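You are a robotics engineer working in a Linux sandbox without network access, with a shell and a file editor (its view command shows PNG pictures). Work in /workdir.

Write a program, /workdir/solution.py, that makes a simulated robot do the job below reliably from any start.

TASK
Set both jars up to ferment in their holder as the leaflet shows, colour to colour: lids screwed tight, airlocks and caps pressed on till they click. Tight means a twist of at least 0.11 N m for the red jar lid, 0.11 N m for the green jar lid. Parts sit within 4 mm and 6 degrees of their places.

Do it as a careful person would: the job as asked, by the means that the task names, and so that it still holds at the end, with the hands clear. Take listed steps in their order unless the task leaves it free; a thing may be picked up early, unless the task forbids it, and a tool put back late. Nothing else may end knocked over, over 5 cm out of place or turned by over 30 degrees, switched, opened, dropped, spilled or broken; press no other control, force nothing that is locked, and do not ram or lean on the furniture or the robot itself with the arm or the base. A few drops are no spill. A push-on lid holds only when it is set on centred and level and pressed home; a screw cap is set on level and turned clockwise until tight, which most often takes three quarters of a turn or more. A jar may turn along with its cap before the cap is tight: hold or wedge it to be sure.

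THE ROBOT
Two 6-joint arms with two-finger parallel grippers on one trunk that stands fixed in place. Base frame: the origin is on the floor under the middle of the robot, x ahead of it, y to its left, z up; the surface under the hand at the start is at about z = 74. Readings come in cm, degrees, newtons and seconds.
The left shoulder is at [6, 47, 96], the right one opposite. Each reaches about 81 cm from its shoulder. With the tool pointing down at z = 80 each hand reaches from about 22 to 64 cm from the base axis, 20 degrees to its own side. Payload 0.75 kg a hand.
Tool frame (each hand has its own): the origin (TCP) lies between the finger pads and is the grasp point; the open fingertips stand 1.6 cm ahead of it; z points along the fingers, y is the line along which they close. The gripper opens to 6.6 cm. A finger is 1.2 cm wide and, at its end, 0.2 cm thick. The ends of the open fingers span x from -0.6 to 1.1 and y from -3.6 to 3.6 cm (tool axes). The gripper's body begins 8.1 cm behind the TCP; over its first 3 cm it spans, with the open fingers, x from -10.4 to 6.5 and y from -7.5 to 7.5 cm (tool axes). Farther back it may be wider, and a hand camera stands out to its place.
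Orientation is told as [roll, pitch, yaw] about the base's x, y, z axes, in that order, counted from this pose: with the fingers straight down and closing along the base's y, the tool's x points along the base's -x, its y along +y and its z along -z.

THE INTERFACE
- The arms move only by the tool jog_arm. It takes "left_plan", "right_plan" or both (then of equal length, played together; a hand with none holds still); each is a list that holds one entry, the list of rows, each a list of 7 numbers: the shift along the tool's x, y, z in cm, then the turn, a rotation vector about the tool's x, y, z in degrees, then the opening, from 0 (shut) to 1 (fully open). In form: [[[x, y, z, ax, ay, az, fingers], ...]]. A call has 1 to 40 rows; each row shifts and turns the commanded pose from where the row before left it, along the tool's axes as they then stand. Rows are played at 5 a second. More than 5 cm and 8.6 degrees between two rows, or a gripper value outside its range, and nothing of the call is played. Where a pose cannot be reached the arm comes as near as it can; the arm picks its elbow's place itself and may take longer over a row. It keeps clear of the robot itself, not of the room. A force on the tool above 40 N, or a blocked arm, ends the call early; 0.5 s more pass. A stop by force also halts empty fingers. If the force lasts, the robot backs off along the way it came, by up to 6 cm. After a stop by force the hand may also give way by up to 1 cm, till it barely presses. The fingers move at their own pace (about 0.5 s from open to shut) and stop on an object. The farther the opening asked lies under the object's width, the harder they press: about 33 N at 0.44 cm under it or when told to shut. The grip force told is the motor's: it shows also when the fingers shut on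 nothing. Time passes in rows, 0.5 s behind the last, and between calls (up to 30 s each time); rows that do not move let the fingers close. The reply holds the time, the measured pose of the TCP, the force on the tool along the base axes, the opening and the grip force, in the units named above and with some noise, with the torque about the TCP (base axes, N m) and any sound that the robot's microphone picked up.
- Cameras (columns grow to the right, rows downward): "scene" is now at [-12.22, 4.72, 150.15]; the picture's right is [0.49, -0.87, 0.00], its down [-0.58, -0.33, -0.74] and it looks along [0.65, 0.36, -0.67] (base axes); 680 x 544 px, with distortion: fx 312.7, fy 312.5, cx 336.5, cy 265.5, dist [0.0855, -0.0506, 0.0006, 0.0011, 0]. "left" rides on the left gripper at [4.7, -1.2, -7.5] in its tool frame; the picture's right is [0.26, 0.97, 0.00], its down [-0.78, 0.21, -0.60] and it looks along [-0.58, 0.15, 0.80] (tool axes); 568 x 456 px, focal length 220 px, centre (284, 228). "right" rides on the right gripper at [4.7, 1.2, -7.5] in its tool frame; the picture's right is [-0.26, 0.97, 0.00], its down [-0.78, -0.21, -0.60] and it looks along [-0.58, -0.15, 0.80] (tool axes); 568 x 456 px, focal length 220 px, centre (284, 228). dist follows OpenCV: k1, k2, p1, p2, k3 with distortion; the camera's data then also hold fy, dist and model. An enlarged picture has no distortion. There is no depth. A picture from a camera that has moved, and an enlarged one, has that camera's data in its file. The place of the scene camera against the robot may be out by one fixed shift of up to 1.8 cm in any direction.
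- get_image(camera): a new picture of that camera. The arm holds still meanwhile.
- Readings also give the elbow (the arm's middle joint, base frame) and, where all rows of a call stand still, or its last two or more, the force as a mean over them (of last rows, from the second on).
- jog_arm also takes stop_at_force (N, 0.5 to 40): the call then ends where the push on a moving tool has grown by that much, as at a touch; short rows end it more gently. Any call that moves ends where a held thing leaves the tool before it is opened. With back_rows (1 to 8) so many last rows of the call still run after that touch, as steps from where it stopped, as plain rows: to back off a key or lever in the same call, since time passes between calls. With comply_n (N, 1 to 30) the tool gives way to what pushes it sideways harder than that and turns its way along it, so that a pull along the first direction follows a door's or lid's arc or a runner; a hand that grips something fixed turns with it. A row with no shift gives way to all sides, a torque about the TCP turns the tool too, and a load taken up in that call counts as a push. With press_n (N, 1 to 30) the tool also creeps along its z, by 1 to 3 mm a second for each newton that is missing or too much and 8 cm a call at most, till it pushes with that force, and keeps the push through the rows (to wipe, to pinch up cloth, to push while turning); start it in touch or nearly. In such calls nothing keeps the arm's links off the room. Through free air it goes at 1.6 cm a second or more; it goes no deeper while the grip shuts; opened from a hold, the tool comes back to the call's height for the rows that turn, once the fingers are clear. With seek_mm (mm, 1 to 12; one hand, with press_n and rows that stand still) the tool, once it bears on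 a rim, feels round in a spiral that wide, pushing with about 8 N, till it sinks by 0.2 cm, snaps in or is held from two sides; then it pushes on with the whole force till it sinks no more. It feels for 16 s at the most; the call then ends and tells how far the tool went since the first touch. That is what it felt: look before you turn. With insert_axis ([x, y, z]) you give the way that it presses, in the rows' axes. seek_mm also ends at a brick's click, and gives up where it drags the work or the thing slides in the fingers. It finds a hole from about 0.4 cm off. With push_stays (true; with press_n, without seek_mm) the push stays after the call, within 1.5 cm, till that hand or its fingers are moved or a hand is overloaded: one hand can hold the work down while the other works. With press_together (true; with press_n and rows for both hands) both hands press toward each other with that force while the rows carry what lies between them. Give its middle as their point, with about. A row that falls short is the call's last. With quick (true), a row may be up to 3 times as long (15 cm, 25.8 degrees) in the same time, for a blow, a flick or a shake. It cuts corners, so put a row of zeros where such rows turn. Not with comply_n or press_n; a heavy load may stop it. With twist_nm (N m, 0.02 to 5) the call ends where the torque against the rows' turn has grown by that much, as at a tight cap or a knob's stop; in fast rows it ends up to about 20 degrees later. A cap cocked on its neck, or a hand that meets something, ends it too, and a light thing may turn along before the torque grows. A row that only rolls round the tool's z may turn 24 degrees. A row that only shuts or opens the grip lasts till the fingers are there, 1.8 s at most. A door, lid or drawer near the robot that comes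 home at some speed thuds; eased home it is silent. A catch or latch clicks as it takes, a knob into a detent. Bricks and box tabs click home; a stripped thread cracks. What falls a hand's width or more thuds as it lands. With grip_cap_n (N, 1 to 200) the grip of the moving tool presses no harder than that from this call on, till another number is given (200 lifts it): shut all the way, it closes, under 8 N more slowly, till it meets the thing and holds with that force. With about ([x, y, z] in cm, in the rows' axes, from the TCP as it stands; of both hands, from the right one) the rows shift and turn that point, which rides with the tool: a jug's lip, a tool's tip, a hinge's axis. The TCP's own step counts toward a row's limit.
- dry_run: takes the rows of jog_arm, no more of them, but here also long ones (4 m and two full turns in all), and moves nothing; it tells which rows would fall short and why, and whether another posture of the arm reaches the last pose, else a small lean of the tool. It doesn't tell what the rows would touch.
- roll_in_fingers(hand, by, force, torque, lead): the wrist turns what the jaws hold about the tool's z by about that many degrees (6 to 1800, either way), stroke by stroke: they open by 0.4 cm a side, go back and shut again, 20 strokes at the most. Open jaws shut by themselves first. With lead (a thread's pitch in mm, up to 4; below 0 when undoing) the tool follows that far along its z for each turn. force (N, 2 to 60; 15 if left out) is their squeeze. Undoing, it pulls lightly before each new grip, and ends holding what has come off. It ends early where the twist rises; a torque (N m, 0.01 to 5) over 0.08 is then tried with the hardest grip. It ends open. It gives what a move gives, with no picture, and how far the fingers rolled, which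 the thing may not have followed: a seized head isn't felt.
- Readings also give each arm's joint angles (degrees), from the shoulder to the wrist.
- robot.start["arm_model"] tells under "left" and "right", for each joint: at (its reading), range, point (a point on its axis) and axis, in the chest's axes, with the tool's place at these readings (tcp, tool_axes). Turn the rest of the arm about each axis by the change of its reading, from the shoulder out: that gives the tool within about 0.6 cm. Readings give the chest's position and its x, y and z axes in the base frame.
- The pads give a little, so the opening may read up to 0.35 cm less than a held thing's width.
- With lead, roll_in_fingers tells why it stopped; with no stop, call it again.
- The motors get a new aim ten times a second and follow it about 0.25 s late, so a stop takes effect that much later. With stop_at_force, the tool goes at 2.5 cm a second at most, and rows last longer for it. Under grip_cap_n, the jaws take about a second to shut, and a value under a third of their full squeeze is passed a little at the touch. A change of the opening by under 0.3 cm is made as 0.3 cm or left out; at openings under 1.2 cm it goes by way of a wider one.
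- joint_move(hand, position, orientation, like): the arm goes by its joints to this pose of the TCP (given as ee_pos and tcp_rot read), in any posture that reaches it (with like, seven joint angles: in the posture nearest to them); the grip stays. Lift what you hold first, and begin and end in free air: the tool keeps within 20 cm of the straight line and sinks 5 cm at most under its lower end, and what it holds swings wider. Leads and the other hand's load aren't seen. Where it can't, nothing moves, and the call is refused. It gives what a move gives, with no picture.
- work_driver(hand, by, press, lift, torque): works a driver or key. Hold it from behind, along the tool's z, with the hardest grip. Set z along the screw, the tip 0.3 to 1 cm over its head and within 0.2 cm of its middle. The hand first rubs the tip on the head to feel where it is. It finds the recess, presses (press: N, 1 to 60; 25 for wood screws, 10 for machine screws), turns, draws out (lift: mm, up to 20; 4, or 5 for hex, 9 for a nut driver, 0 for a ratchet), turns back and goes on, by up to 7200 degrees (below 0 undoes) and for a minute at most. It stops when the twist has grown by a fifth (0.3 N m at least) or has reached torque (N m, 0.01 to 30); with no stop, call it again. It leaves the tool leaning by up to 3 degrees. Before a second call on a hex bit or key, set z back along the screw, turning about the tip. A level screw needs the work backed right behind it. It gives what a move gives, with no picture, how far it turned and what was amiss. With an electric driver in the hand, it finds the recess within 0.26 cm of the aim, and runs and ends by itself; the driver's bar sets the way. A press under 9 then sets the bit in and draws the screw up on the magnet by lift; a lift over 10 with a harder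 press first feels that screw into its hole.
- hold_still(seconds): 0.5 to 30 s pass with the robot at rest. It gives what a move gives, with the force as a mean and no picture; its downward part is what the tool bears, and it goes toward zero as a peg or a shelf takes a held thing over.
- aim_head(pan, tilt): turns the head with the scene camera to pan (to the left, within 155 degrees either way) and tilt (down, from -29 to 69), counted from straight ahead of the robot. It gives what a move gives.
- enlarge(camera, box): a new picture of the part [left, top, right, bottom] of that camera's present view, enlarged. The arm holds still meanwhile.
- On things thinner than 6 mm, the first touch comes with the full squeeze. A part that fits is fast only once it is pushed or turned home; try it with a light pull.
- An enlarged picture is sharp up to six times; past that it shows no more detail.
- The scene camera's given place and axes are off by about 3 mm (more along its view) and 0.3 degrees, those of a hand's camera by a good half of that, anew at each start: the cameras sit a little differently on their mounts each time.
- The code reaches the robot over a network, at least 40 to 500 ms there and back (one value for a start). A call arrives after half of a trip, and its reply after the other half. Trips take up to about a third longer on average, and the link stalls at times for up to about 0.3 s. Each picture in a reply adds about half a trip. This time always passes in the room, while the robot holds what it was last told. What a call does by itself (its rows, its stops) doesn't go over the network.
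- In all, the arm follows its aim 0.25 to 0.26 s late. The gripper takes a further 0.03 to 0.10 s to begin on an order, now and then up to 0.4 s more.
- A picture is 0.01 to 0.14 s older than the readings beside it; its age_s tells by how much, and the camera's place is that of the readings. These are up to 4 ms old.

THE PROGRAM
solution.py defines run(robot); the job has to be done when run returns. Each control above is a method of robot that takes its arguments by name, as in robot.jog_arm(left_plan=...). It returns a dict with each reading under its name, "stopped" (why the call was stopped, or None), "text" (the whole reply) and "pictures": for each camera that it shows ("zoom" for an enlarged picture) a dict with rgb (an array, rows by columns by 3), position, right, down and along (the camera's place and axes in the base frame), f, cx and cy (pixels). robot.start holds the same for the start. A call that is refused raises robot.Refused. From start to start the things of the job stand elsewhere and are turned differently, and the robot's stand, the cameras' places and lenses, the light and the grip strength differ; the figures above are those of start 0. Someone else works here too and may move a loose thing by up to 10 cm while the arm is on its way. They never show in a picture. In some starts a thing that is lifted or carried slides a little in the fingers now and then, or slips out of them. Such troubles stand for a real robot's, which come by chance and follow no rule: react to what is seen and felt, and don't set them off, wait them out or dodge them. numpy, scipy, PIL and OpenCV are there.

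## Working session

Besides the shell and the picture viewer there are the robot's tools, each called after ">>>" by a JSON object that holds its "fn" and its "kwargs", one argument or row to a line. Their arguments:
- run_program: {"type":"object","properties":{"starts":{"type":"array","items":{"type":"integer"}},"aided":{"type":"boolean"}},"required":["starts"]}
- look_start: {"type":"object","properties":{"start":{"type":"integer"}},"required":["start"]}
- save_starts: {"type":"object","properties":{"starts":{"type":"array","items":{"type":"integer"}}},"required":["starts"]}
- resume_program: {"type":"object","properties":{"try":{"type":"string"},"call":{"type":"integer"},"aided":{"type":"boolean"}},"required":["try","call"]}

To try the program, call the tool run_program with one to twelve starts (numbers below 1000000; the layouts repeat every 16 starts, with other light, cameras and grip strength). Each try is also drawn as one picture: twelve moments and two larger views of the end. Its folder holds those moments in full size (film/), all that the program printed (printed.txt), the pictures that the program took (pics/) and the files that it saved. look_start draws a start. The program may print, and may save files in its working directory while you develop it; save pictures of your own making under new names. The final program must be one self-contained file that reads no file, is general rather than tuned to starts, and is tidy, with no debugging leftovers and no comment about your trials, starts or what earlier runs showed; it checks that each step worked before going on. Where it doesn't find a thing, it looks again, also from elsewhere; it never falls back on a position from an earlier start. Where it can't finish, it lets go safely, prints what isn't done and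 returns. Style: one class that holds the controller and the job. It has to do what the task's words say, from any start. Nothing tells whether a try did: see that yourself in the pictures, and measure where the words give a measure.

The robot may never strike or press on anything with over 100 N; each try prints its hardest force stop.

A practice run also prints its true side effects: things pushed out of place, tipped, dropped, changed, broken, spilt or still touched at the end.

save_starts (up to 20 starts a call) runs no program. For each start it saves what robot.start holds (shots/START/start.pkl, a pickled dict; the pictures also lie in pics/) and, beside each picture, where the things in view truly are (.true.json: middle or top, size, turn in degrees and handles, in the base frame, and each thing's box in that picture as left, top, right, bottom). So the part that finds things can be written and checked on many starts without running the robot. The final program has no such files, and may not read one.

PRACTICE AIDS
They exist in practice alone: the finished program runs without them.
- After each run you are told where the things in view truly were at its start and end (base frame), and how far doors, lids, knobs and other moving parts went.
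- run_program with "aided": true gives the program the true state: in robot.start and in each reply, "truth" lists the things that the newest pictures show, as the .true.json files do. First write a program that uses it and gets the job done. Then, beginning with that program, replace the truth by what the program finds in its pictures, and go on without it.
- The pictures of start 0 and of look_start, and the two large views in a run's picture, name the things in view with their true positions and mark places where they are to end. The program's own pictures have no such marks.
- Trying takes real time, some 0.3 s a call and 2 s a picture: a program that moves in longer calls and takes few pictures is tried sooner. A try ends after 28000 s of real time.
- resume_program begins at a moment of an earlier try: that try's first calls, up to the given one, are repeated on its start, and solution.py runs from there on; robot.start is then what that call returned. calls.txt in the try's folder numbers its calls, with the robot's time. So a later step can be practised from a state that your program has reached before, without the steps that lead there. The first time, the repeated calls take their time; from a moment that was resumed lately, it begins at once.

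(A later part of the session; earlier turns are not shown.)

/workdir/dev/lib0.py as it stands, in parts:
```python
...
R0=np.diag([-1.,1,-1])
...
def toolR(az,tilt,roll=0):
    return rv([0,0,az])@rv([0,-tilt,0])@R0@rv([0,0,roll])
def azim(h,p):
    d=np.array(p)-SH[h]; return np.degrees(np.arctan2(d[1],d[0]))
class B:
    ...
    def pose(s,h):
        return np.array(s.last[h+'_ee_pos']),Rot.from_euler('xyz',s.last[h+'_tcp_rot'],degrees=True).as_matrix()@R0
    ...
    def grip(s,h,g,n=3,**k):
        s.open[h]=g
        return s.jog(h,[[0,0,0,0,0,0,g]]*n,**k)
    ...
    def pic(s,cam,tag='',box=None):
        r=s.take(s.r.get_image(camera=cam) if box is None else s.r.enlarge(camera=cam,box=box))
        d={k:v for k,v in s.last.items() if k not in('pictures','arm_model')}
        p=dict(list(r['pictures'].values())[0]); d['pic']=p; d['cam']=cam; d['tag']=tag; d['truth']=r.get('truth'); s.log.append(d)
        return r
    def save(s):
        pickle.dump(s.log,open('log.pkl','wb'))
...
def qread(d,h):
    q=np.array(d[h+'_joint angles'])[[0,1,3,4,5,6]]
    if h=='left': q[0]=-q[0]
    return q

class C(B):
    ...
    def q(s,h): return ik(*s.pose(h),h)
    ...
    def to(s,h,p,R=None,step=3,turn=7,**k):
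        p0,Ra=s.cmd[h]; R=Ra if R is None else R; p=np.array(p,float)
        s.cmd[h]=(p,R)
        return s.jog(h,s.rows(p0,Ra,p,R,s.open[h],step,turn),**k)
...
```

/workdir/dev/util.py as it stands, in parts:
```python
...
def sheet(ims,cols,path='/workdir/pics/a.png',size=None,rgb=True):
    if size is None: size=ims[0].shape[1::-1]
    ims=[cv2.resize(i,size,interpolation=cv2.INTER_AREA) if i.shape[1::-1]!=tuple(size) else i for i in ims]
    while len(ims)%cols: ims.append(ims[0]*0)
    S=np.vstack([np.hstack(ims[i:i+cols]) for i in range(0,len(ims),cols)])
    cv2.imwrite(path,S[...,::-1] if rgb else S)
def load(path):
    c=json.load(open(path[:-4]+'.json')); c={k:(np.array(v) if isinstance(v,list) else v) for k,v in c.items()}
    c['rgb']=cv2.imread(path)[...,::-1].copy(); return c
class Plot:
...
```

View /workdir/pics/a.png

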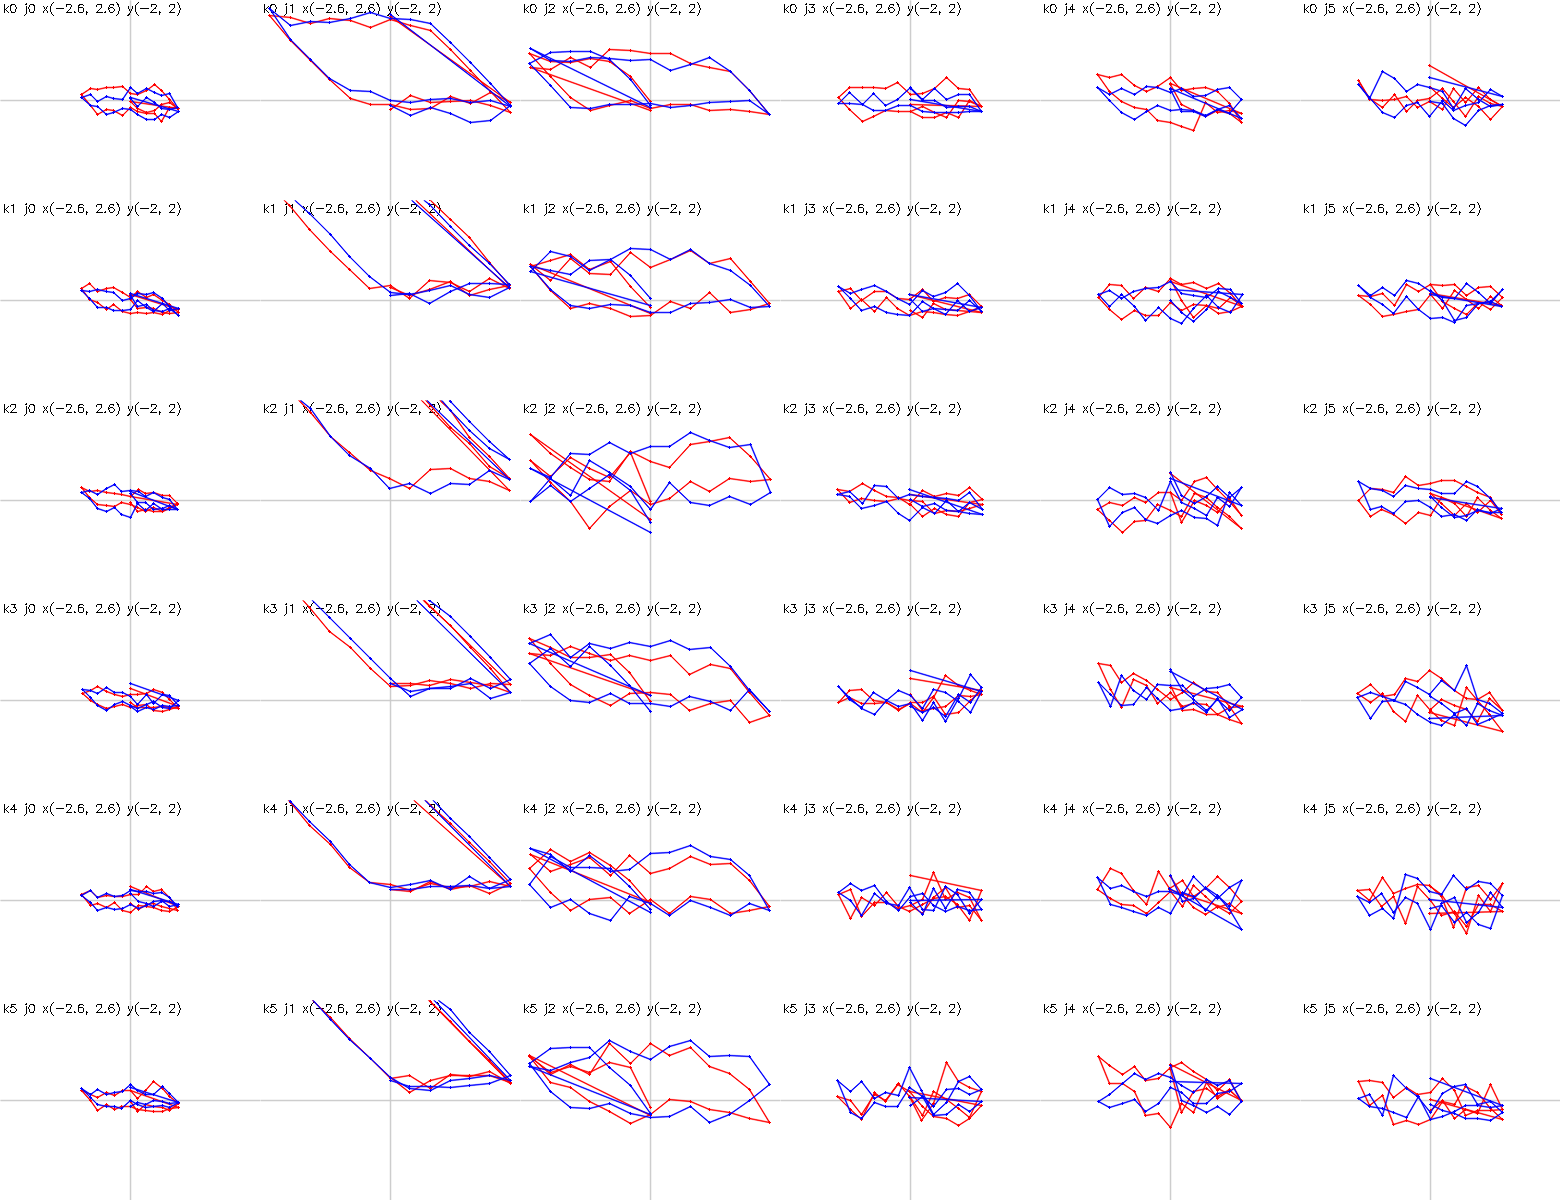

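```bash
cd /workdir
cat >> dev/lib0.py <<'E'
def proj(c,P):
    P=np.atleast_2d(P)-c['position']; z=P@c['along']; x=P@c['right']/z; y=P@c['down']/z
    if c.get('dist') is not None:
        k1,k2,p1,p2,k3=c['dist']; r2=x*x+y*y; g=1+k1*r2+k2*r2*r2+k3*r2**3
        x,y=x*g+2*p1*x*y+p2*(r2+2*x*x), y*g+p1*(r2+2*y*y)+2*p2*x*y
    return np.c_[c['f']*x+c['cx'],c.get('fy',c['f'])*y+c['cy']]
CAM={'left':np.array([4.7,-1.2,-7.5]),'right':np.array([4.7,1.2,-7.5])}
CAX={'left':np.array([[.26,.97,0],[-.78,.21,-.6],[-.58,.15,.8]]),'right':np.array([[-.26,.97,0],[-.78,-.21,-.6],[-.58,-.15,.8]])}
def handcam(h,p,R):
    A=CAX[h]@R.T
    return dict(position=p+R@CAM[h],right=A[0],down=A[1],along=A[2],f=220.2,cx=284,cy=228)
def zbox(c,P,size,W=568,H=456):
    u=proj(c,P)[0]; d=(np.array(P)-c['position'])@c['along']; a=max(size/2/d*c['f'],H/12); b=a*W/H
    a=min(a,H/2);b=min(b,W/2)
    u=np.clip(u,[b,a],[W-b,H-a])
    return [int(round(x)) for x in (u[0]-b,u[1]-a,u[0]+b,u[1]+a)]
E
cat dev/lib0.py > solution.py; cat >> solution.py <<'E'
def run(robot):
    b=C(robot); h='left'
    T=robot.start['truth']
    b.to('right',[30,-35,105])
    b.to(h,[20,55,105])
    sc=b.pic('scene','scene')['pictures']['scene']
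    for t in T:
        if t['name'] in('hub nut','square slider'): continue
        b.pic('scene',t['name'],zbox(sc,t['centre'],max(t['size'])*1.3,680,544))
    done=set()
    for t in T:
        n=t['name']
        if n in('hub nut','square slider','bean jar','green jar lid','red airlock','red airlock cap','drying block') or n in done: continue
        done.add(n)
        P=np.array(t['centre']); az=azim(h,P)
        if n=='beet jar': P[2]=83
        for tilt,dist,daz,px in ((0,8,0,-.2),(30,11,0,-.05),(45,14,25,-.05)):
            if n=='jar holder': dist+=10
            if n=='beet jar': dist+=2
            R=toolR(az+daz,tilt)
            d=CAX[h][2]+px*CAX[h][1]; d/=np.linalg.norm(d)
            p=P-R@(CAM[h]+d*(dist+8))
            if p[2]<80: p=P-R@(CAM[h]+d*(dist+12))
            c=b.cmd[h][0].copy(); c[2]=96; b.to(h,c); b.to(h,[p[0],p[1],96],R); b.to(h,p,R)
            b.pic(h,n+' full')
            b.pic(h,n,zbox(handcam(h,*b.pose(h)),P,max(t['size'])*(1.5 if n!='beet jar' else 1.0)))
    c=b.cmd[h][0].copy(); c[2]=100; b.to(h,c)
    for az in (0,-90,-45):
        b.to(h,[35,10,100],toolR(az,0)); b.pic('scene','grip',zbox(sc,b.pose(h)[0]+[0,0,7],26,680,544))
    b.grip(h,0); b.pic('scene','grip',zbox(sc,b.pose(h)[0]+[0,0,7],26,680,544)); b.pic(h,'shut')
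    b.to(h,[35,10,100],toolR(-90,0)); b.to('right',[35,-8,96],toolR(90,50)); b.pic('right','grip'); b.grip(h,1); b.pic('right','grip')
    b.to(h,[35,10,100],toolR(0,0)); b.pic('right','grip')
    b.save()
E
```

```text
(no output)
```

>>> {"fn": "run_program", "kwargs": {
  "starts": [0],
  "aided": true
}}

```text
start 0: the program ran to its end; ended at 208 s after 139 calls; force stops 0; side effects: none; picture: runs/006_start0/film.png
truly, at the start (base frame, cm): jar holder middle [44.5, 27.3, 75.5], turned -4.0 degrees; beet jar middle [51.8, 39.1, 79.7], turned -13.0 degrees; glass weight middle [32.9, 43.2, 75.4], turned 143.0 degrees; airlock float middle [38.7, 13.2, 75.6], turned 77.0 degrees; bean jar middle [56.4, 54.3, 79.7], turned 40.0 degrees; glass weight middle [40.5, 46.8, 75.4], turned 112.0 degrees; airlock float middle [49.3, 4.3, 75.6], turned -167.0 degrees; red jar lid middle [51.3, 11.2, 75.4], turned -27.0 degrees; red airlock middle [42.4, -5.7, 75.6], turned -78.0 degrees; red airlock cap middle [28.0, 31.7, 74.6], turned 139.0 degrees; green jar lid middle [46.5, 55.3, 75.4], turned 165.0 degrees; green airlock middle [26.2, 18.7, 75.6], turned 67.0 degrees; green airlock cap middle [30.4, 5.5, 74.6], turned 119.0 degrees; drying block middle [40.1, 2.3, 75.0], turned -71.0 degrees; square slider middle [41.0, 66.5, 75.5], turned -96.0 degrees; hub nut middle [31.5, 68.0, 74.8], turned 0.0 degrees
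truly, at the end (base frame, cm): jar holder middle [44.5, 27.3, 75.5], turned -4.0 degrees; beet jar middle [51.8, 39.1, 79.7], turned -13.0 degrees; glass weight middle [32.9, 43.2, 75.4], turned 143.0 degrees; airlock float middle [38.7, 13.2, 75.6], turned 77.0 degrees; bean jar middle [56.4, 54.3, 79.7], turned 40.0 degrees; glass weight middle [40.5, 46.8, 75.4], turned 112.0 degrees; airlock float middle [49.3, 4.3, 75.6], turned -167.0 degrees; red jar lid middle [51.3, 11.2, 75.4], turned -27.0 degrees; red airlock middle [42.4, -5.7, 75.6], turned -78.0 degrees; red airlock cap middle [28.0, 31.7, 74.6], turned 139.0 degrees; green jar lid middle [46.5, 55.3, 75.4], turned 165.0 degrees; green airlock middle [26.2, 18.7, 75.6], turned 67.0 degrees; green airlock cap middle [30.4, 5.5, 74.6], turned 119.0 degrees; drying block middle [40.1, 2.3, 75.0], turned -71.0 degrees
```

```bash
cd /workdir; python3 - <<'E'
import sys; sys.path.insert(0,'dev')
from util import *
L=pickle.load(open('runs/006_start0/log.pkl','rb'))
print([(i,d['cam'],d['tag']) for i,d in enumerate(L)])
Z=[d['pic']['rgb'][::-1,::-1] for d in L if d['cam']=='left' and 'full' not in d['tag'] and d['tag']!='shut']
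sheet(Z[3:],6,size=(330,265))
sheet([d['pic']['rgb'] for d in L if d['tag'] in('grip','shut')],4,'pics/b.png',size=(480,384))
E
```

```text
[(0, 'scene', 'scene'), (1, 'scene', 'jar holder'), (2, 'scene', 'beet jar'), (3, 'scene', 'glass weight'), (4, 'scene', 'airlock float'), (5, 'scene', 'bean jar'), (6, 'scene', 'glass weight'), (7, 'scene', 'airlock float'), (8, 'scene', 'red jar lid'), (9, 'scene', 'red airlock'), (10, 'scene', 'red airlock cap'), (11, 'scene', 'green jar lid'), (12, 'scene', 'green airlock'), (13, 'scene', 'green airlock cap'), (14, 'scene', 'drying block'), (15, 'left', 'jar holder full'), (16, 'left', 'jar holder'), (17, 'left', 'jar holder full'), (18, 'left', 'jar holder'), (19, 'left', 'jar holder full'), (20, 'left', 'jar holder'), (21, 'left', 'beet jar full'), (22, 'left', 'beet jar'), (23, 'left', 'beet jar full'), (24, 'left', 'beet jar'), (25, 'left', 'beet jar full'), (26, 'left', 'beet jar'), (27, 'left', 'glass weight full'), (28, 'left', 'glass weight'), (29, 'left', 'glass weight full'), (30, 'left', 'glass weight'), (31, 'left', 'glass weight full'), (32, 'left', 'glass weight'), (33, 'left', 'airlock float full'), (34, 'left', 'airlock float'), (35, 'left', 'airlock float full'), (36, 'left', 'airlock float'), (37, 'left', 'airlock float full'), (38, 'left', 'airlock float'), (39, 'left', 'red jar lid full'), (40, 'left', 'red jar lid'), (41, 'left', 'red jar lid full'), (42, 'left', 'red jar lid'), (43, 'left', 'red jar lid full'), (44, 'left', 'red jar lid'), (45, 'left', 'green airlock full'), (46, 'left', 'green airlock'), (47, 'left', 'green airlock full'), (48, 'left', 'green airlock'), (49, 'left', 'green airlock full'), (50, 'left', 'green airlock'), (51, 'left', 'green airlock cap full'), (52, 'left', 'green airlock cap'),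 (53, 'left', 'green airlock cap full'), (54, 'left', 'green airlock cap'), (55, 'left', 'green airlock cap full'), (56, 'left', 'green airlock cap'), (57, 'scene', 'grip'), (58, 'scene', 'grip'), (59, 'scene', 'grip'), (60, 'scene', 'grip'), (61, 'left', 'shut'), (62, 'right', 'grip'), (63, 'right', 'grip'), (64, 'right', 'grip')]
```

View /workdir/pics/a.png

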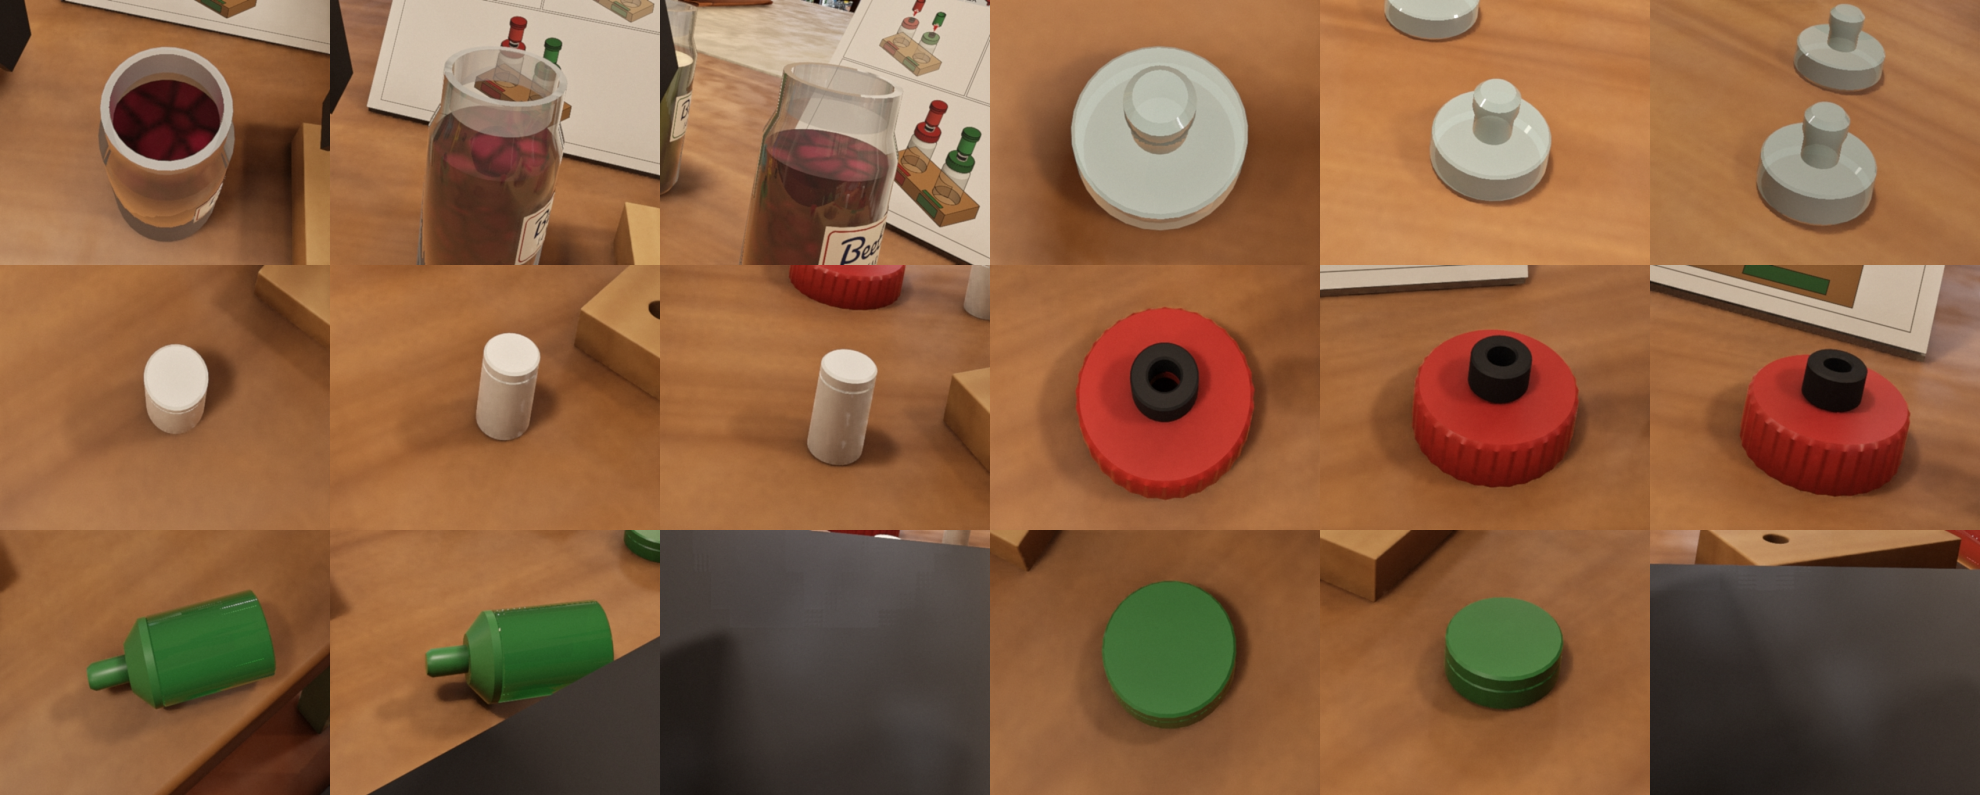

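View /workdir/pics/b.png

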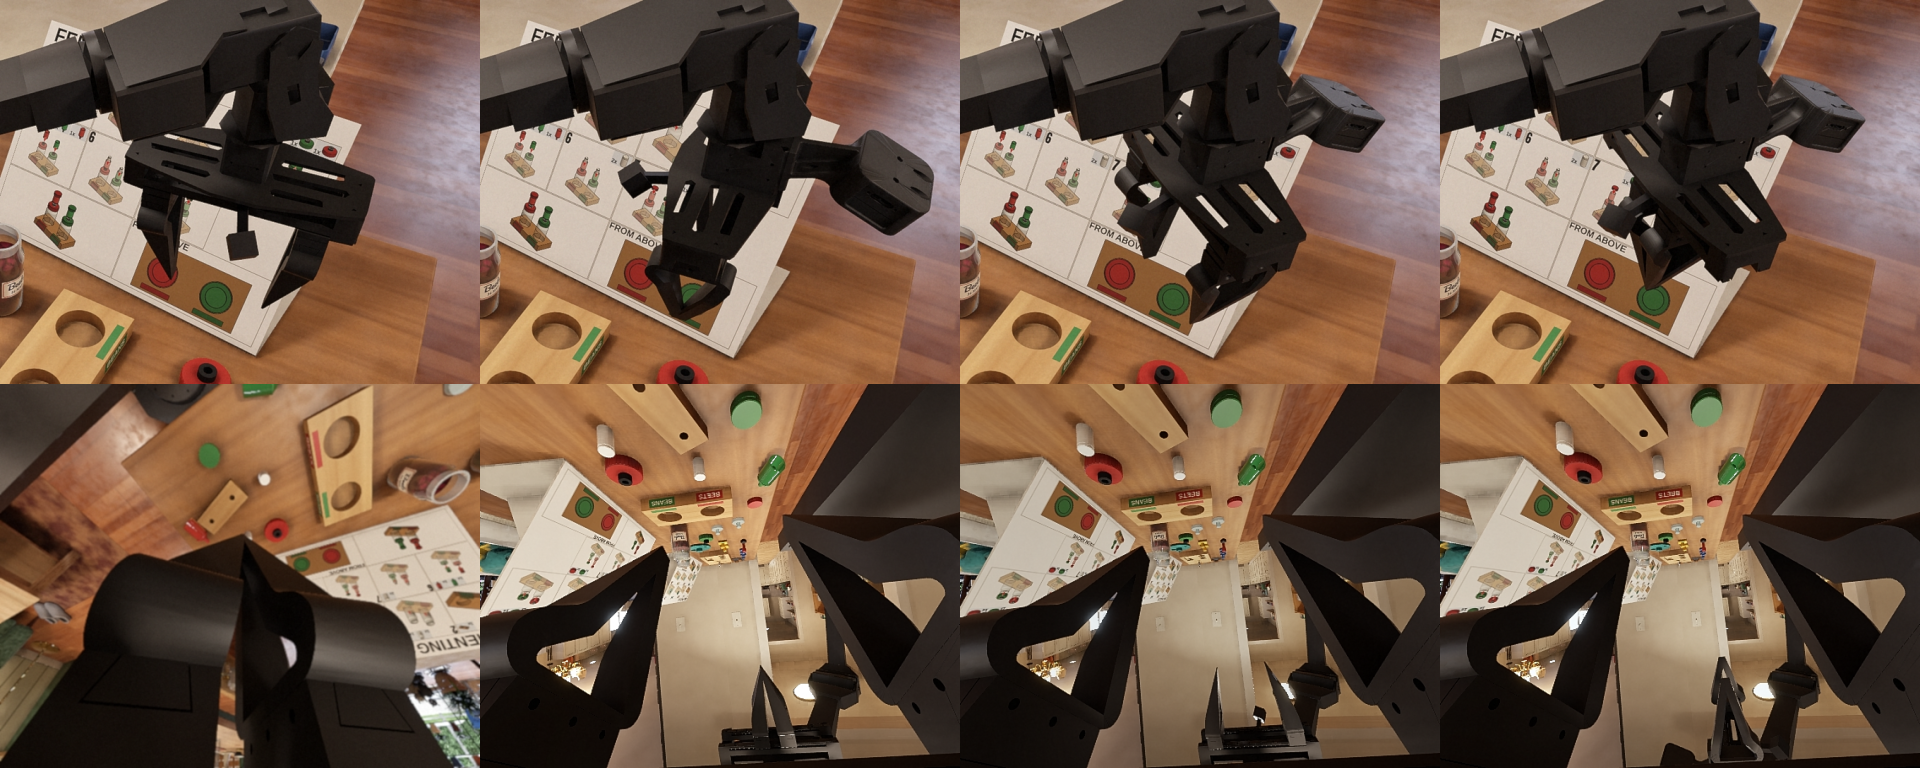

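```bash
cd /workdir
cat > dev/fit0.py <<'E'
import numpy as np, cv2
from scipy.spatial.transform import Rotation as Rot
def rv(v): return Rot.from_rotvec(np.radians(v)).as_matrix()
def vr(R): return np.degrees(Rot.from_matrix(R).as_rotvec())
def unit(v): return v/np.linalg.norm(v,axis=-1,keepdims=True)
class View:
    def __init__(s,c,blur=1.0):
        s.C=np.array(c['position'],float); s.A=np.array([c['right'],c['down'],c['along']],float)
        s.f=c['f']; s.c=np.array([c['cx'],c['cy']],float); s.rgb=c['rgb']
        L=np.log(cv2.GaussianBlur(s.rgb.astype(np.float32),(0,0),blur)+20)
        s.F=np.dstack([L.mean(2),1.5*(L[...,0]-L[...,1]),1.0*(L[...,1]-L[...,2])]).astype(np.float32)
        s.mask=None
    def proj(s,P):
        X=(np.atleast_2d(P)-s.C)@s.A.T
        return s.f*X[:,:2]/X[:,2:]+s.c-OFF
    def jac(s,P):
        X=(P-s.C)@s.A.T
        return s.f/X[:,2,None,None]*(s.A[None,:2]-(X[:,:2]/X[:,2:])[:,:,None]*s.A[2])
OFF=0.5
def lathe(prof,rings,sides,E,n=72,opaque=True):
    # E: eye in the object's frame
    prof=np.array(prof,float); P=[];T=[];K=[]
    a=np.arange(n)*2*np.pi/n; c,s=np.cos(a),np.sin(a)
    for k,(r,z) in enumerate(rings):
        m=max(16,int(n*min(1,r/2.))); a=(np.arange(m)+.5)*2*np.pi/m; c,s=np.cos(a),np.sin(a)
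        P.append(np.c_[r*c,r*s,z+0*c]); T.append(np.c_[-s,c,0*c]); K+= [k]*m
    rho=np.hypot(E[0],E[1]); a0=np.arctan2(E[1],E[0])
    for k,i in enumerate(sides):
        (r0,z0),(r1,z1)=prof[i],prof[i+1]; sl=(r1-r0)/(z1-z0); cs=(r0+sl*(E[2]-z0))/rho
        if abs(cs)>.97: continue
        m=max(2,int(abs(z1-z0)*n/12)); t=(np.arange(m)+.5)/m
        for sg in(-1,1):
            a=a0+sg*np.arccos(cs); r=r0+(r1-r0)*t
            P.append(np.c_[r*np.cos(a),r*np.sin(a),z0+(z1-z0)*t]); T.append(np.tile([sl*np.cos(a),sl*np.sin(a),1],(m,1))); K+=[100+k]*m
    P=np.vstack(P);T=np.vstack(T);K=np.array(K)
    if opaque:
        S=P[:,None]+unit(E-P)[:,None]*np.array([.1,.2,.35,.5,.75,1,1.4,1.8,2.3,2.8,3.4,4,5,6,7.5])[None,:,None]
        ins=np.hypot(S[...,0],S[...,1])<np.interp(S[...,2],prof[:,1],prof[:,0],left=0,right=0)-.02
        ok=~ins.any(1); P,T,K=P[ok],T[ok],K[ok]
    return P,T,K
def seg(a,b,d=.4):
    a,b=np.array(a,float),np.array(b,float); m=max(2,int(np.linalg.norm(b-a)/d)); t=(np.arange(m)+.5)/m
    return a+(b-a)*t[:,None],np.tile(b-a,(m,1))
G=dict(
 jar=dict(prof=[(2.95,0),(2.95,9.0),(2.6,10.3),(2.6,11.5)],rings=[(2.6,11.5),(2.25,11.5)],sides=[0]),
 weight=dict(prof=[(2.05,0),(2.05,1.1),(.7,1.1),(.7,2.0),(.8,2.6),(.6,2.9)],rings=[(2.05,0),(2.05,1.1),(.8,2.6)],sides=[0]),
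 float=dict(prof=[(1,0),(1,3.2)],rings=[(1,0),(1,3.2)],sides=[0]),
 lid=dict(prof=[(2.9,0),(2.9,1.8),(1,1.8),(1,2.9)],rings=[(2.9,0),(2.9,1.8),(1,1.8),(1,2.9),(.5,2.9)],sides=[0,2]),
 cap=dict(prof=[(2,0),(2,1.3)],rings=[(2,0),(2,1.3)],sides=[0]),
 airlock=dict(prof=[(.5,0),(.5,1.5),(1.65,2.4),(1.65,2.7),(1.6,2.7),(1.6,6.8)],rings=[(.5,0),(1.65,2.4),(1.6,6.8)],sides=[0,1,4]))
HOLE=[5.5,0.,3.15]
def outline(kind,E):
    if kind in G: return lathe(**G[kind],E=E)
    L,W,H=(10.5,5,3) if kind=='holder' else (6,2.5,2)
    c=[(-L,-W,H),(L,-W,H),(L,W,H),(-L,W,H)]; S=[seg(c[i],c[i-3]) for i in range(4)]
    P=[x[0] for x in S];T=[x[1] for x in S];K=[np.full(len(x[0]),i) for i,x in enumerate(S)]
    if kind=='holder':
        a=np.arange(60)*np.pi/30
        for sg in(-1,1):
            P.append(np.c_[sg*HOLE[0]+HOLE[2]*np.cos(a),HOLE[1]+HOLE[2]*np.sin(a),3+0*a]);T.append(np.c_[-np.sin(a),np.cos(a),0*a]);K.append(np.full(60,5+(sg>0)))
    return np.vstack(P),np.vstack(T),np.concatenate(K)
def edges(v,things):
    P=[];T=[];K=[]
    for j,(kind,p,R) in enumerate(things):
        a,b,k=outline(kind,R.T@(v.C-p)); P.append(a@R.T+p);T.append(b@R.T);K.append(k+1000*j)
    P=np.vstack(P);T=np.vstack(T);K=np.concatenate(K)
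    ok=(P-v.C)@v.A[2]>1; P,T,K=P[ok],T[ok],K[ok]
    u=v.proj(P); h,w=v.F.shape[:2]
    ok=(u>3).all(1)&(u<[w-4,h-4]).all(1)
    if v.mask is not None: ok[ok]&=~v.mask[u[ok,1].astype(int),u[ok,0].astype(int)]
    P,T,K,u=P[ok],T[ok],K[ok],u[ok]
    J=v.jac(P); t=unit(np.einsum('nij,nj->ni',J,T)); n=np.c_[t[:,1],-t[:,0]]
    return P,K,u,n,np.einsum('ni,nij->nj',n,J)
def profile(v,u,n,rng,step=.5):
    d=np.arange(-rng-1,rng+1.01,step); t=np.c_[-n[:,1],n[:,0]]; F=0
    for o in(-1.5,0,1.5):
        U=(u+o*t)[:,None]+n[:,None]*d[None,:,None]; U=U.astype(np.float32)
        F=F+cv2.remap(v.F,U[...,0],U[...,1],cv2.INTER_LINEAR,borderMode=cv2.BORDER_REPLICATE)/3
    k=int(1/step)
    return d[k:-k],np.linalg.norm(F[:,2*k:]-F[:,:-2*k],axis=2)
def peaks(d,S,sig):
    pk=np.zeros_like(S,bool); pk[:,1:-1]=(S[:,1:-1]>=S[:,:-2])&(S[:,1:-1]>S[:,2:])
    sc=np.where(pk,np.minimum(S,.3)*np.exp(-.5*(d/sig)**2),0); i=np.clip(sc.argmax(1),1,len(d)-2); r=np.arange(len(S))
    a,b,c=S[r,i-1],S[r,i],S[r,i+1]
    return d[i]+(d[1]-d[0])*np.clip(.5*(a-c)/np.minimum(a-2*b+c,-1e-6),-1,1),np.where(sc.max(1)>0,b,0)
def fit(v,things,sig,pivot,ranges=(12,8,5,3,2,2,1.5),search=0,seed=0):
    sig=np.array(sig,float); Rt=np.eye(3); tt=np.zeros(3); pivot=np.array(pivot,float)
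    cur=lambda:[(k,Rt@(p-pivot)+pivot+tt,Rt@R) for k,p,R in things]
    rng=np.random.default_rng(seed)
    for it,rg in enumerate([None]*bool(search)+list(ranges)):
        P,K,u,n,J=edges(v,cur()); J=np.c_[J,np.cross(P-pivot-tt,J)*np.pi/180]
        if rg is None:
            d,S=profile(v,u,n,search,1.); S=np.minimum(S,.25); mu=np.zeros(6); sd=sig.copy(); Cv=np.diag(sig**2)
            for bl in(6,4,3,2,1.5,1):
                Sb=cv2.GaussianBlur(S,(0,1),bl) if False else cv2.sepFilter2D(S,-1,cv2.getGaussianKernel(int(6*bl)|1,bl),np.ones(1))
                X=rng.multivariate_normal(mu,Cv,3000); i=np.clip(np.round(X@J.T-d[0]).astype(int),0,len(d)-1)
                sc=Sb[np.arange(len(u)),i].mean(1); X=X[np.argsort(-sc)[:40]]; mu=X[:10].mean(0); Cv=np.cov(X.T)*1.2+np.diag(sig**2)*1e-5
            x=mu
        else:
            d,S=profile(v,u,n,int(2*rg+1)); e,g=peaks(d,S,rg); w0=np.clip(g/.1,0,1); x=np.zeros(6); x0=np.r_[tt,vr(Rt)]
            for k in range(6):
                w=w0/(1+((e-J@x)/(rg/3))**2)/4
                x=np.linalg.solve((J.T*w)@J+np.diag(1/sig**2),(J.T*w)@e-x0/sig**2)
        tt=tt+x[:3]; Rt=rv(x[3:])@Rt
    r=e-J@x
    return cur(),tt,Rt,dict(u=u,n=n,e=r,K=K,w=w0,J=J,good=np.mean((abs(r)<1)&(g>.03)))
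def draw(v,info,scale=1):
    im=cv2.resize(v.rgb,None,fx=scale,fy=scale,interpolation=cv2.INTER_CUBIC)
    for u,n,e in zip(info['u'],info['n'],info['e']):
        cv2.circle(im,tuple(int(round(x*16)) for x in (u+.5)*scale-.5),12,(0,255,255) if abs(e)<1 else (255,0,255),-1,cv2.LINE_AA,4)
    return im
def kind(n):
    return {'jar holder':'holder','beet jar':'jar','bean jar':'jar','glass weight':'weight','airlock float':'float','drying block':'block'}.get(n) or ('lid' if n.endswith('jar lid') else 'cap' if n.endswith('cap') else 'airlock' if n.endswith('airlock') else None)
HT=dict(holder=3,jar=11.5,weight=2.9,float=3.2,block=2,lid=2.9,cap=1.3,airlock=6.8)
def things(truth):
    out=[]
    for t in truth:
        k=kind(t['name'])
        if k is None or t['tilt']>0: continue
        out.append((k,np.r_[t['centre'][:2],t['foot_top_z'][0]],rv([0,0,t['yaw']])))
    return out
E
python3 - <<'E'
import sys; sys.path.insert(0,'dev')
from util import *
from fit0 import *
L=pickle.load(open('runs/006_start0/log.pkl','rb'))
ims=[]
for i in (1,2,3,4,8,13,22,30,38,42,44,54):
    d=L[i]; v=View(d['pic']); T=[t for t in things(L[0]['truth']) if t[0]==kind(d['tag'])]
    T=[min(T,key=lambda t:np.linalg.norm(v.proj(t[1])[0]-[300,250]))]
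    sc=d['cam']=='scene'
    cur,tt,Rt,info=fit(v,T,[.6]*3+[.2 if sc else 1.5]*3,T[0][1],search=60)
    print(i,d['tag'],tt,vr(Rt),info['good'],v.f)
    c=v.proj(cur[0][1]+[0,0,HT[T[0][0]]/2])[0] if i!=22 else info['u'][:100].mean(0); r=max(np.abs(info['u']-c).max()*1.1,60)
    im=draw(v,info,2); ims.append(cv2.getRectSubPix(im,(int(4*r),int(4*r)),tuple(2*c)))
sheet(ims,4,size=(480,480))
E
```

```text
1 jar holder [-1.12  0.14  0.08] [-0.05 -0.19  0.31] 0.43795620437956206 1889.5
2 beet jar [-0.47  0.63 -0.52] [-0.11 -0.02 -0.  ] 0.7222222222222222 1871.1
3 glass weight [-0.99  0.41 -0.31] [-0.01  0.   -0.  ] 0.7972972972972973 1891.2
4 airlock float [-0.75  0.14 -0.42] [ 0.01 -0.03  0.  ] 0.9361702127659575 1907.1
8 red jar lid [-0.71  0.14 -0.25] [-0.01  0.03  0.  ] 0.5720930232558139 1911.2
13 green airlock cap [-0.94 -0.03 -0.21] [-0.   -0.03 -0.  ] 0.768 1900.7
22 beet jar [-0.13 -0.22 -0.15] [-0.43  0.69  0.  ] 0.7976190476190477 790.7
30 glass weight [-0.31 -0.32  0.32] [-0.22 -0.39 -0.  ] 0.664179104477612 1316.7
38 airlock float [-0.5  -0.58 -0.26] [-0.69 -1.14 -0.  ] 0.851063829787234 1316.7
42 red jar lid [-0.22 -0.38  0.01] [0.58 1.26 0.  ] 0.40186915887850466 1321.3
44 red jar lid [-0.55 -0.55 -0.26] [-0.02  1.92 -0.  ] 0.37142857142857144 1316.7
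54 green airlock cap [-0.39 -0.52  0.  ] [-0.99 -0.65  0.  ] 0.7154471544715447 1316.7
```

View /workdir/pics/a.png

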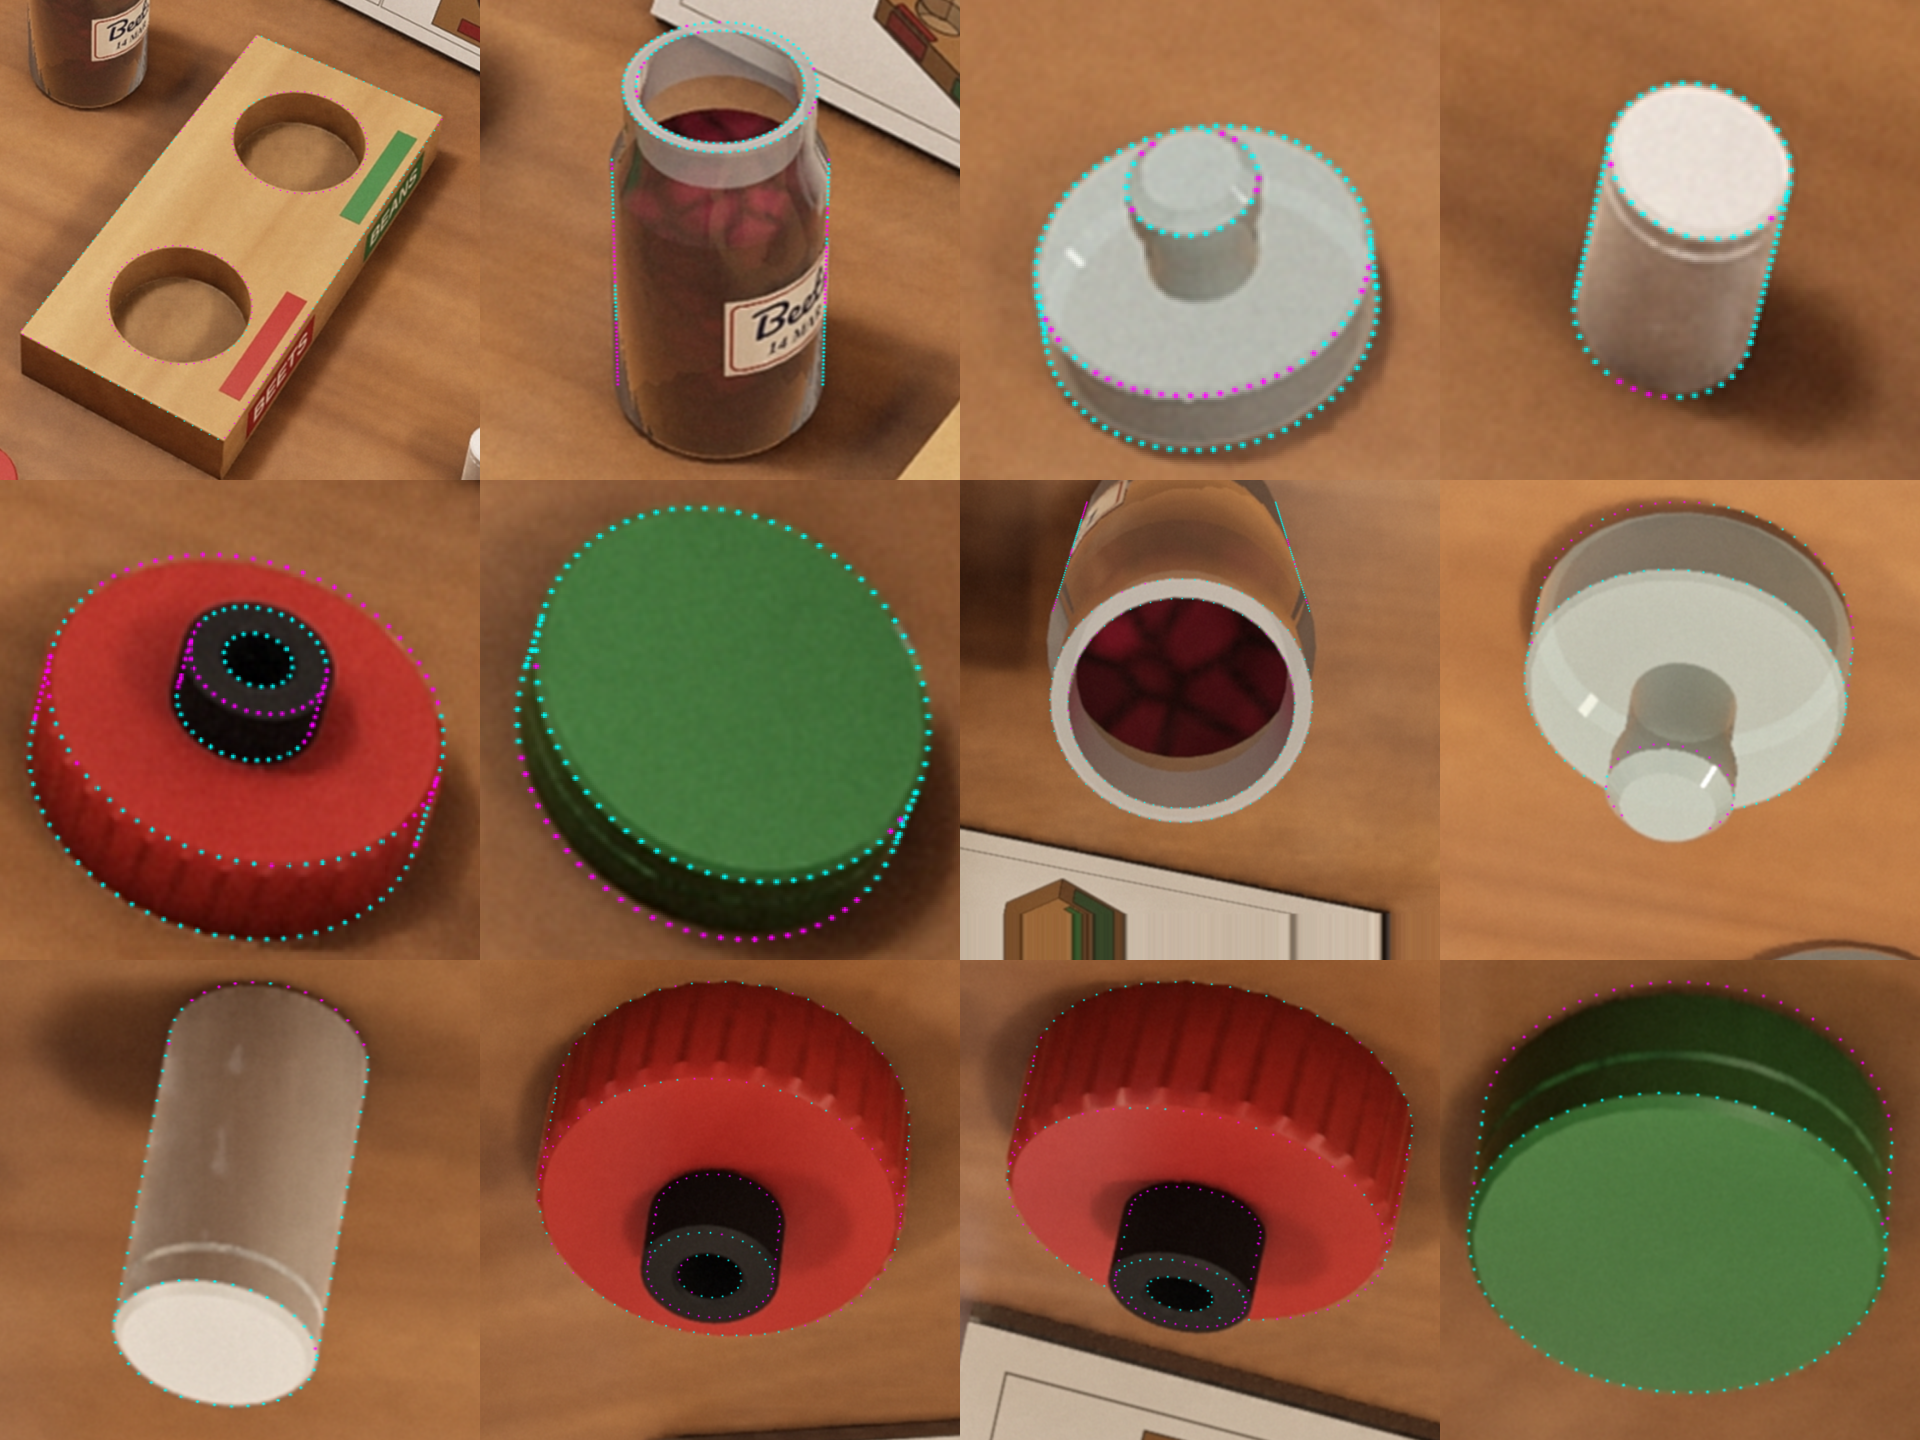

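```bash
cd /workdir; cat > dev/cal1.py <<'E'
import sys; sys.path.insert(0,'dev')
from util import *
import fit0
from fit0 import *
from lib0 import qread,R0,fk,ik
def fmask(v):
    m=(cv2.GaussianBlur(v.rgb,(0,0),1).max(2)<55).astype(np.uint8); m=cv2.morphologyEx(m,cv2.MORPH_OPEN,np.ones((3,3)))
    n,l=cv2.connectedComponents(m); k=[i for i in np.unique(l[-60:]) if i]
    return cv2.dilate(np.isin(l,k).astype(np.uint8),np.ones((9,9)))>0
def pose(d,h): return np.array(d[h+'_ee_pos']),Rot.from_euler('xyz',d[h+'_tcp_rot'],degrees=True).as_matrix()@R0
def handerr(d,T,h='left'):
    v=View(d['pic']); v.mask=fmask(v); p,R=pose(d,h)
    cur,tt,Rt,info=fit(v,T,[.5]*3+[1.5]*3,p,search=30,ranges=(4,3,2,2,1.5,1.5))
    J=info['J']; w=info['w']*(abs(info['e'])<1); cov=np.linalg.inv((J.T*w)@J*2+np.eye(6)*.1)
    return -Rt.T@tt,Rt.T,info,v,np.sqrt(np.diag(cov))
if __name__=='__main__':
  for run in('004','006'):
    L=pickle.load(open(f'runs/{run}_start0/log.pkl','rb')); T=things(L[-1]['truth'] if run=='004' else L[0]['truth'])
    for i,d in enumerate(L):
        if d['cam']!='left' or d['pic']['f']>230 or d['tag']=='shut': continue
        t,Re,info,v,sd=handerr(d,T); q=qread(d,'left'); Rz=rv([0,0,q[0]])
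        print(run,i,q.round(0),'dp(r,t,z)',Rz.T@t,'dw',Rz.T@vr(Re),'good %.2f'%info['good'],len(info['e']),'sd %.2f %.2f'%(sd[:3].max(),sd[3:].max()))
E
python3 dev/cal1.py
```

```text
004 0 [ -5.  -9. 103.   0.  87.   5.] dp(r,t,z) [-0.18  0.36 -0.33] dw [-0.33 -0.26  0.33] good 0.62 1537 sd 0.04 0.08
004 1 [ -6.  -7. 118.  -0.  68.   1.] dp(r,t,z) [ 0.1   0.22 -0.21] dw [-0.16  0.28  0.52] good 0.59 1030 sd 0.03 0.08
004 2 [-19.   4. 108.   0.  68.  -0.] dp(r,t,z) [-0.08  0.02 -0.06] dw [ 0.6  -0.25  0.37] good 0.62 1148 sd 0.03 0.08
004 3 [-30.  20.  84.   0.  76.   0.] dp(r,t,z) [ 0.15  0.31 -0.1 ] dw [0.03 0.4  0.37] good 0.69 822 sd 0.02 0.05
004 4 [-32.  35.  60.  -0.  86.  -0.] dp(r,t,z) [ 0.24  0.39 -0.13] dw [-0.14  0.69  0.34] good 0.71 533 sd 0.03 0.09
004 5 [-39.  34.  65.  -0.  84.  -0.] dp(r,t,z) [ 0.09  0.3  -0.04] dw [0.22 0.25 0.43] good 0.68 692 sd 0.03 0.09
004 6 [-40.  18.  89.  -0.  53.   0.] dp(r,t,z) [ 0.11  0.32 -0.21] dw [0.13 0.24 0.14] good 0.65 413 sd 0.13 0.38
004 7 [-39.  10. 108.   1.  22.  -1.] dp(r,t,z) [ 0.15  0.17 -0.18] dw [0.34 0.18 0.31] good 0.76 313 sd 0.12 0.36Traceback (most recent call last):
  File "/workdir/dev/cal1.py", line 21, in <module>
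    t,Re,info,v,sd=handerr(d,T); q=qread(d,'left'); Rz=rv([0,0,q[0]])
                   ~~~~~~~^^^^^
  File "/workdir/dev/cal1.py", line 13, in handerr
    cur,tt,Rt,info=fit(v,T,[.5]*3+[1.5]*3,p,search=30,ranges=(4,3,2,2,1.5,1.5))
                   ~~~^^^^^^^^^^^^^^^^^^^^^^^^^^^^^^^^^^^^^^^^^^^^^^^^^^^^^^^^^
  File "/workdir/dev/fit0.py", line 93, in fit
    d,S=profile(v,u,n,search,1.); S=np.minimum(S,.25); mu=np.zeros(6); sd=sig.copy(); Cv=np.diag(sig**2)
        ~~~~~~~^^^^^^^^^^^^^^^^^
  File "/workdir/dev/fit0.py", line 78, in profile
    F=F+cv2.remap(v.F,U[...,0],U[...,1],cv2.INTER_LINEAR,borderMode=cv2.BORDER_REPLICATE)/3
        ~~~~~~~~~^^^^^^^^^^^^^^^^^^^^^^^^^^^^^^^^^^^^^^^^^^^^^^^^^^^^^^^^^^^^^^^^^^^^^^^^
cv2.error: OpenCV(4.12.0) /io/opencv/modules/imgproc/src/imgwarp.cpp:1703: error: (-215:Assertion failed) !_map1.empty() in function 'remap'
```

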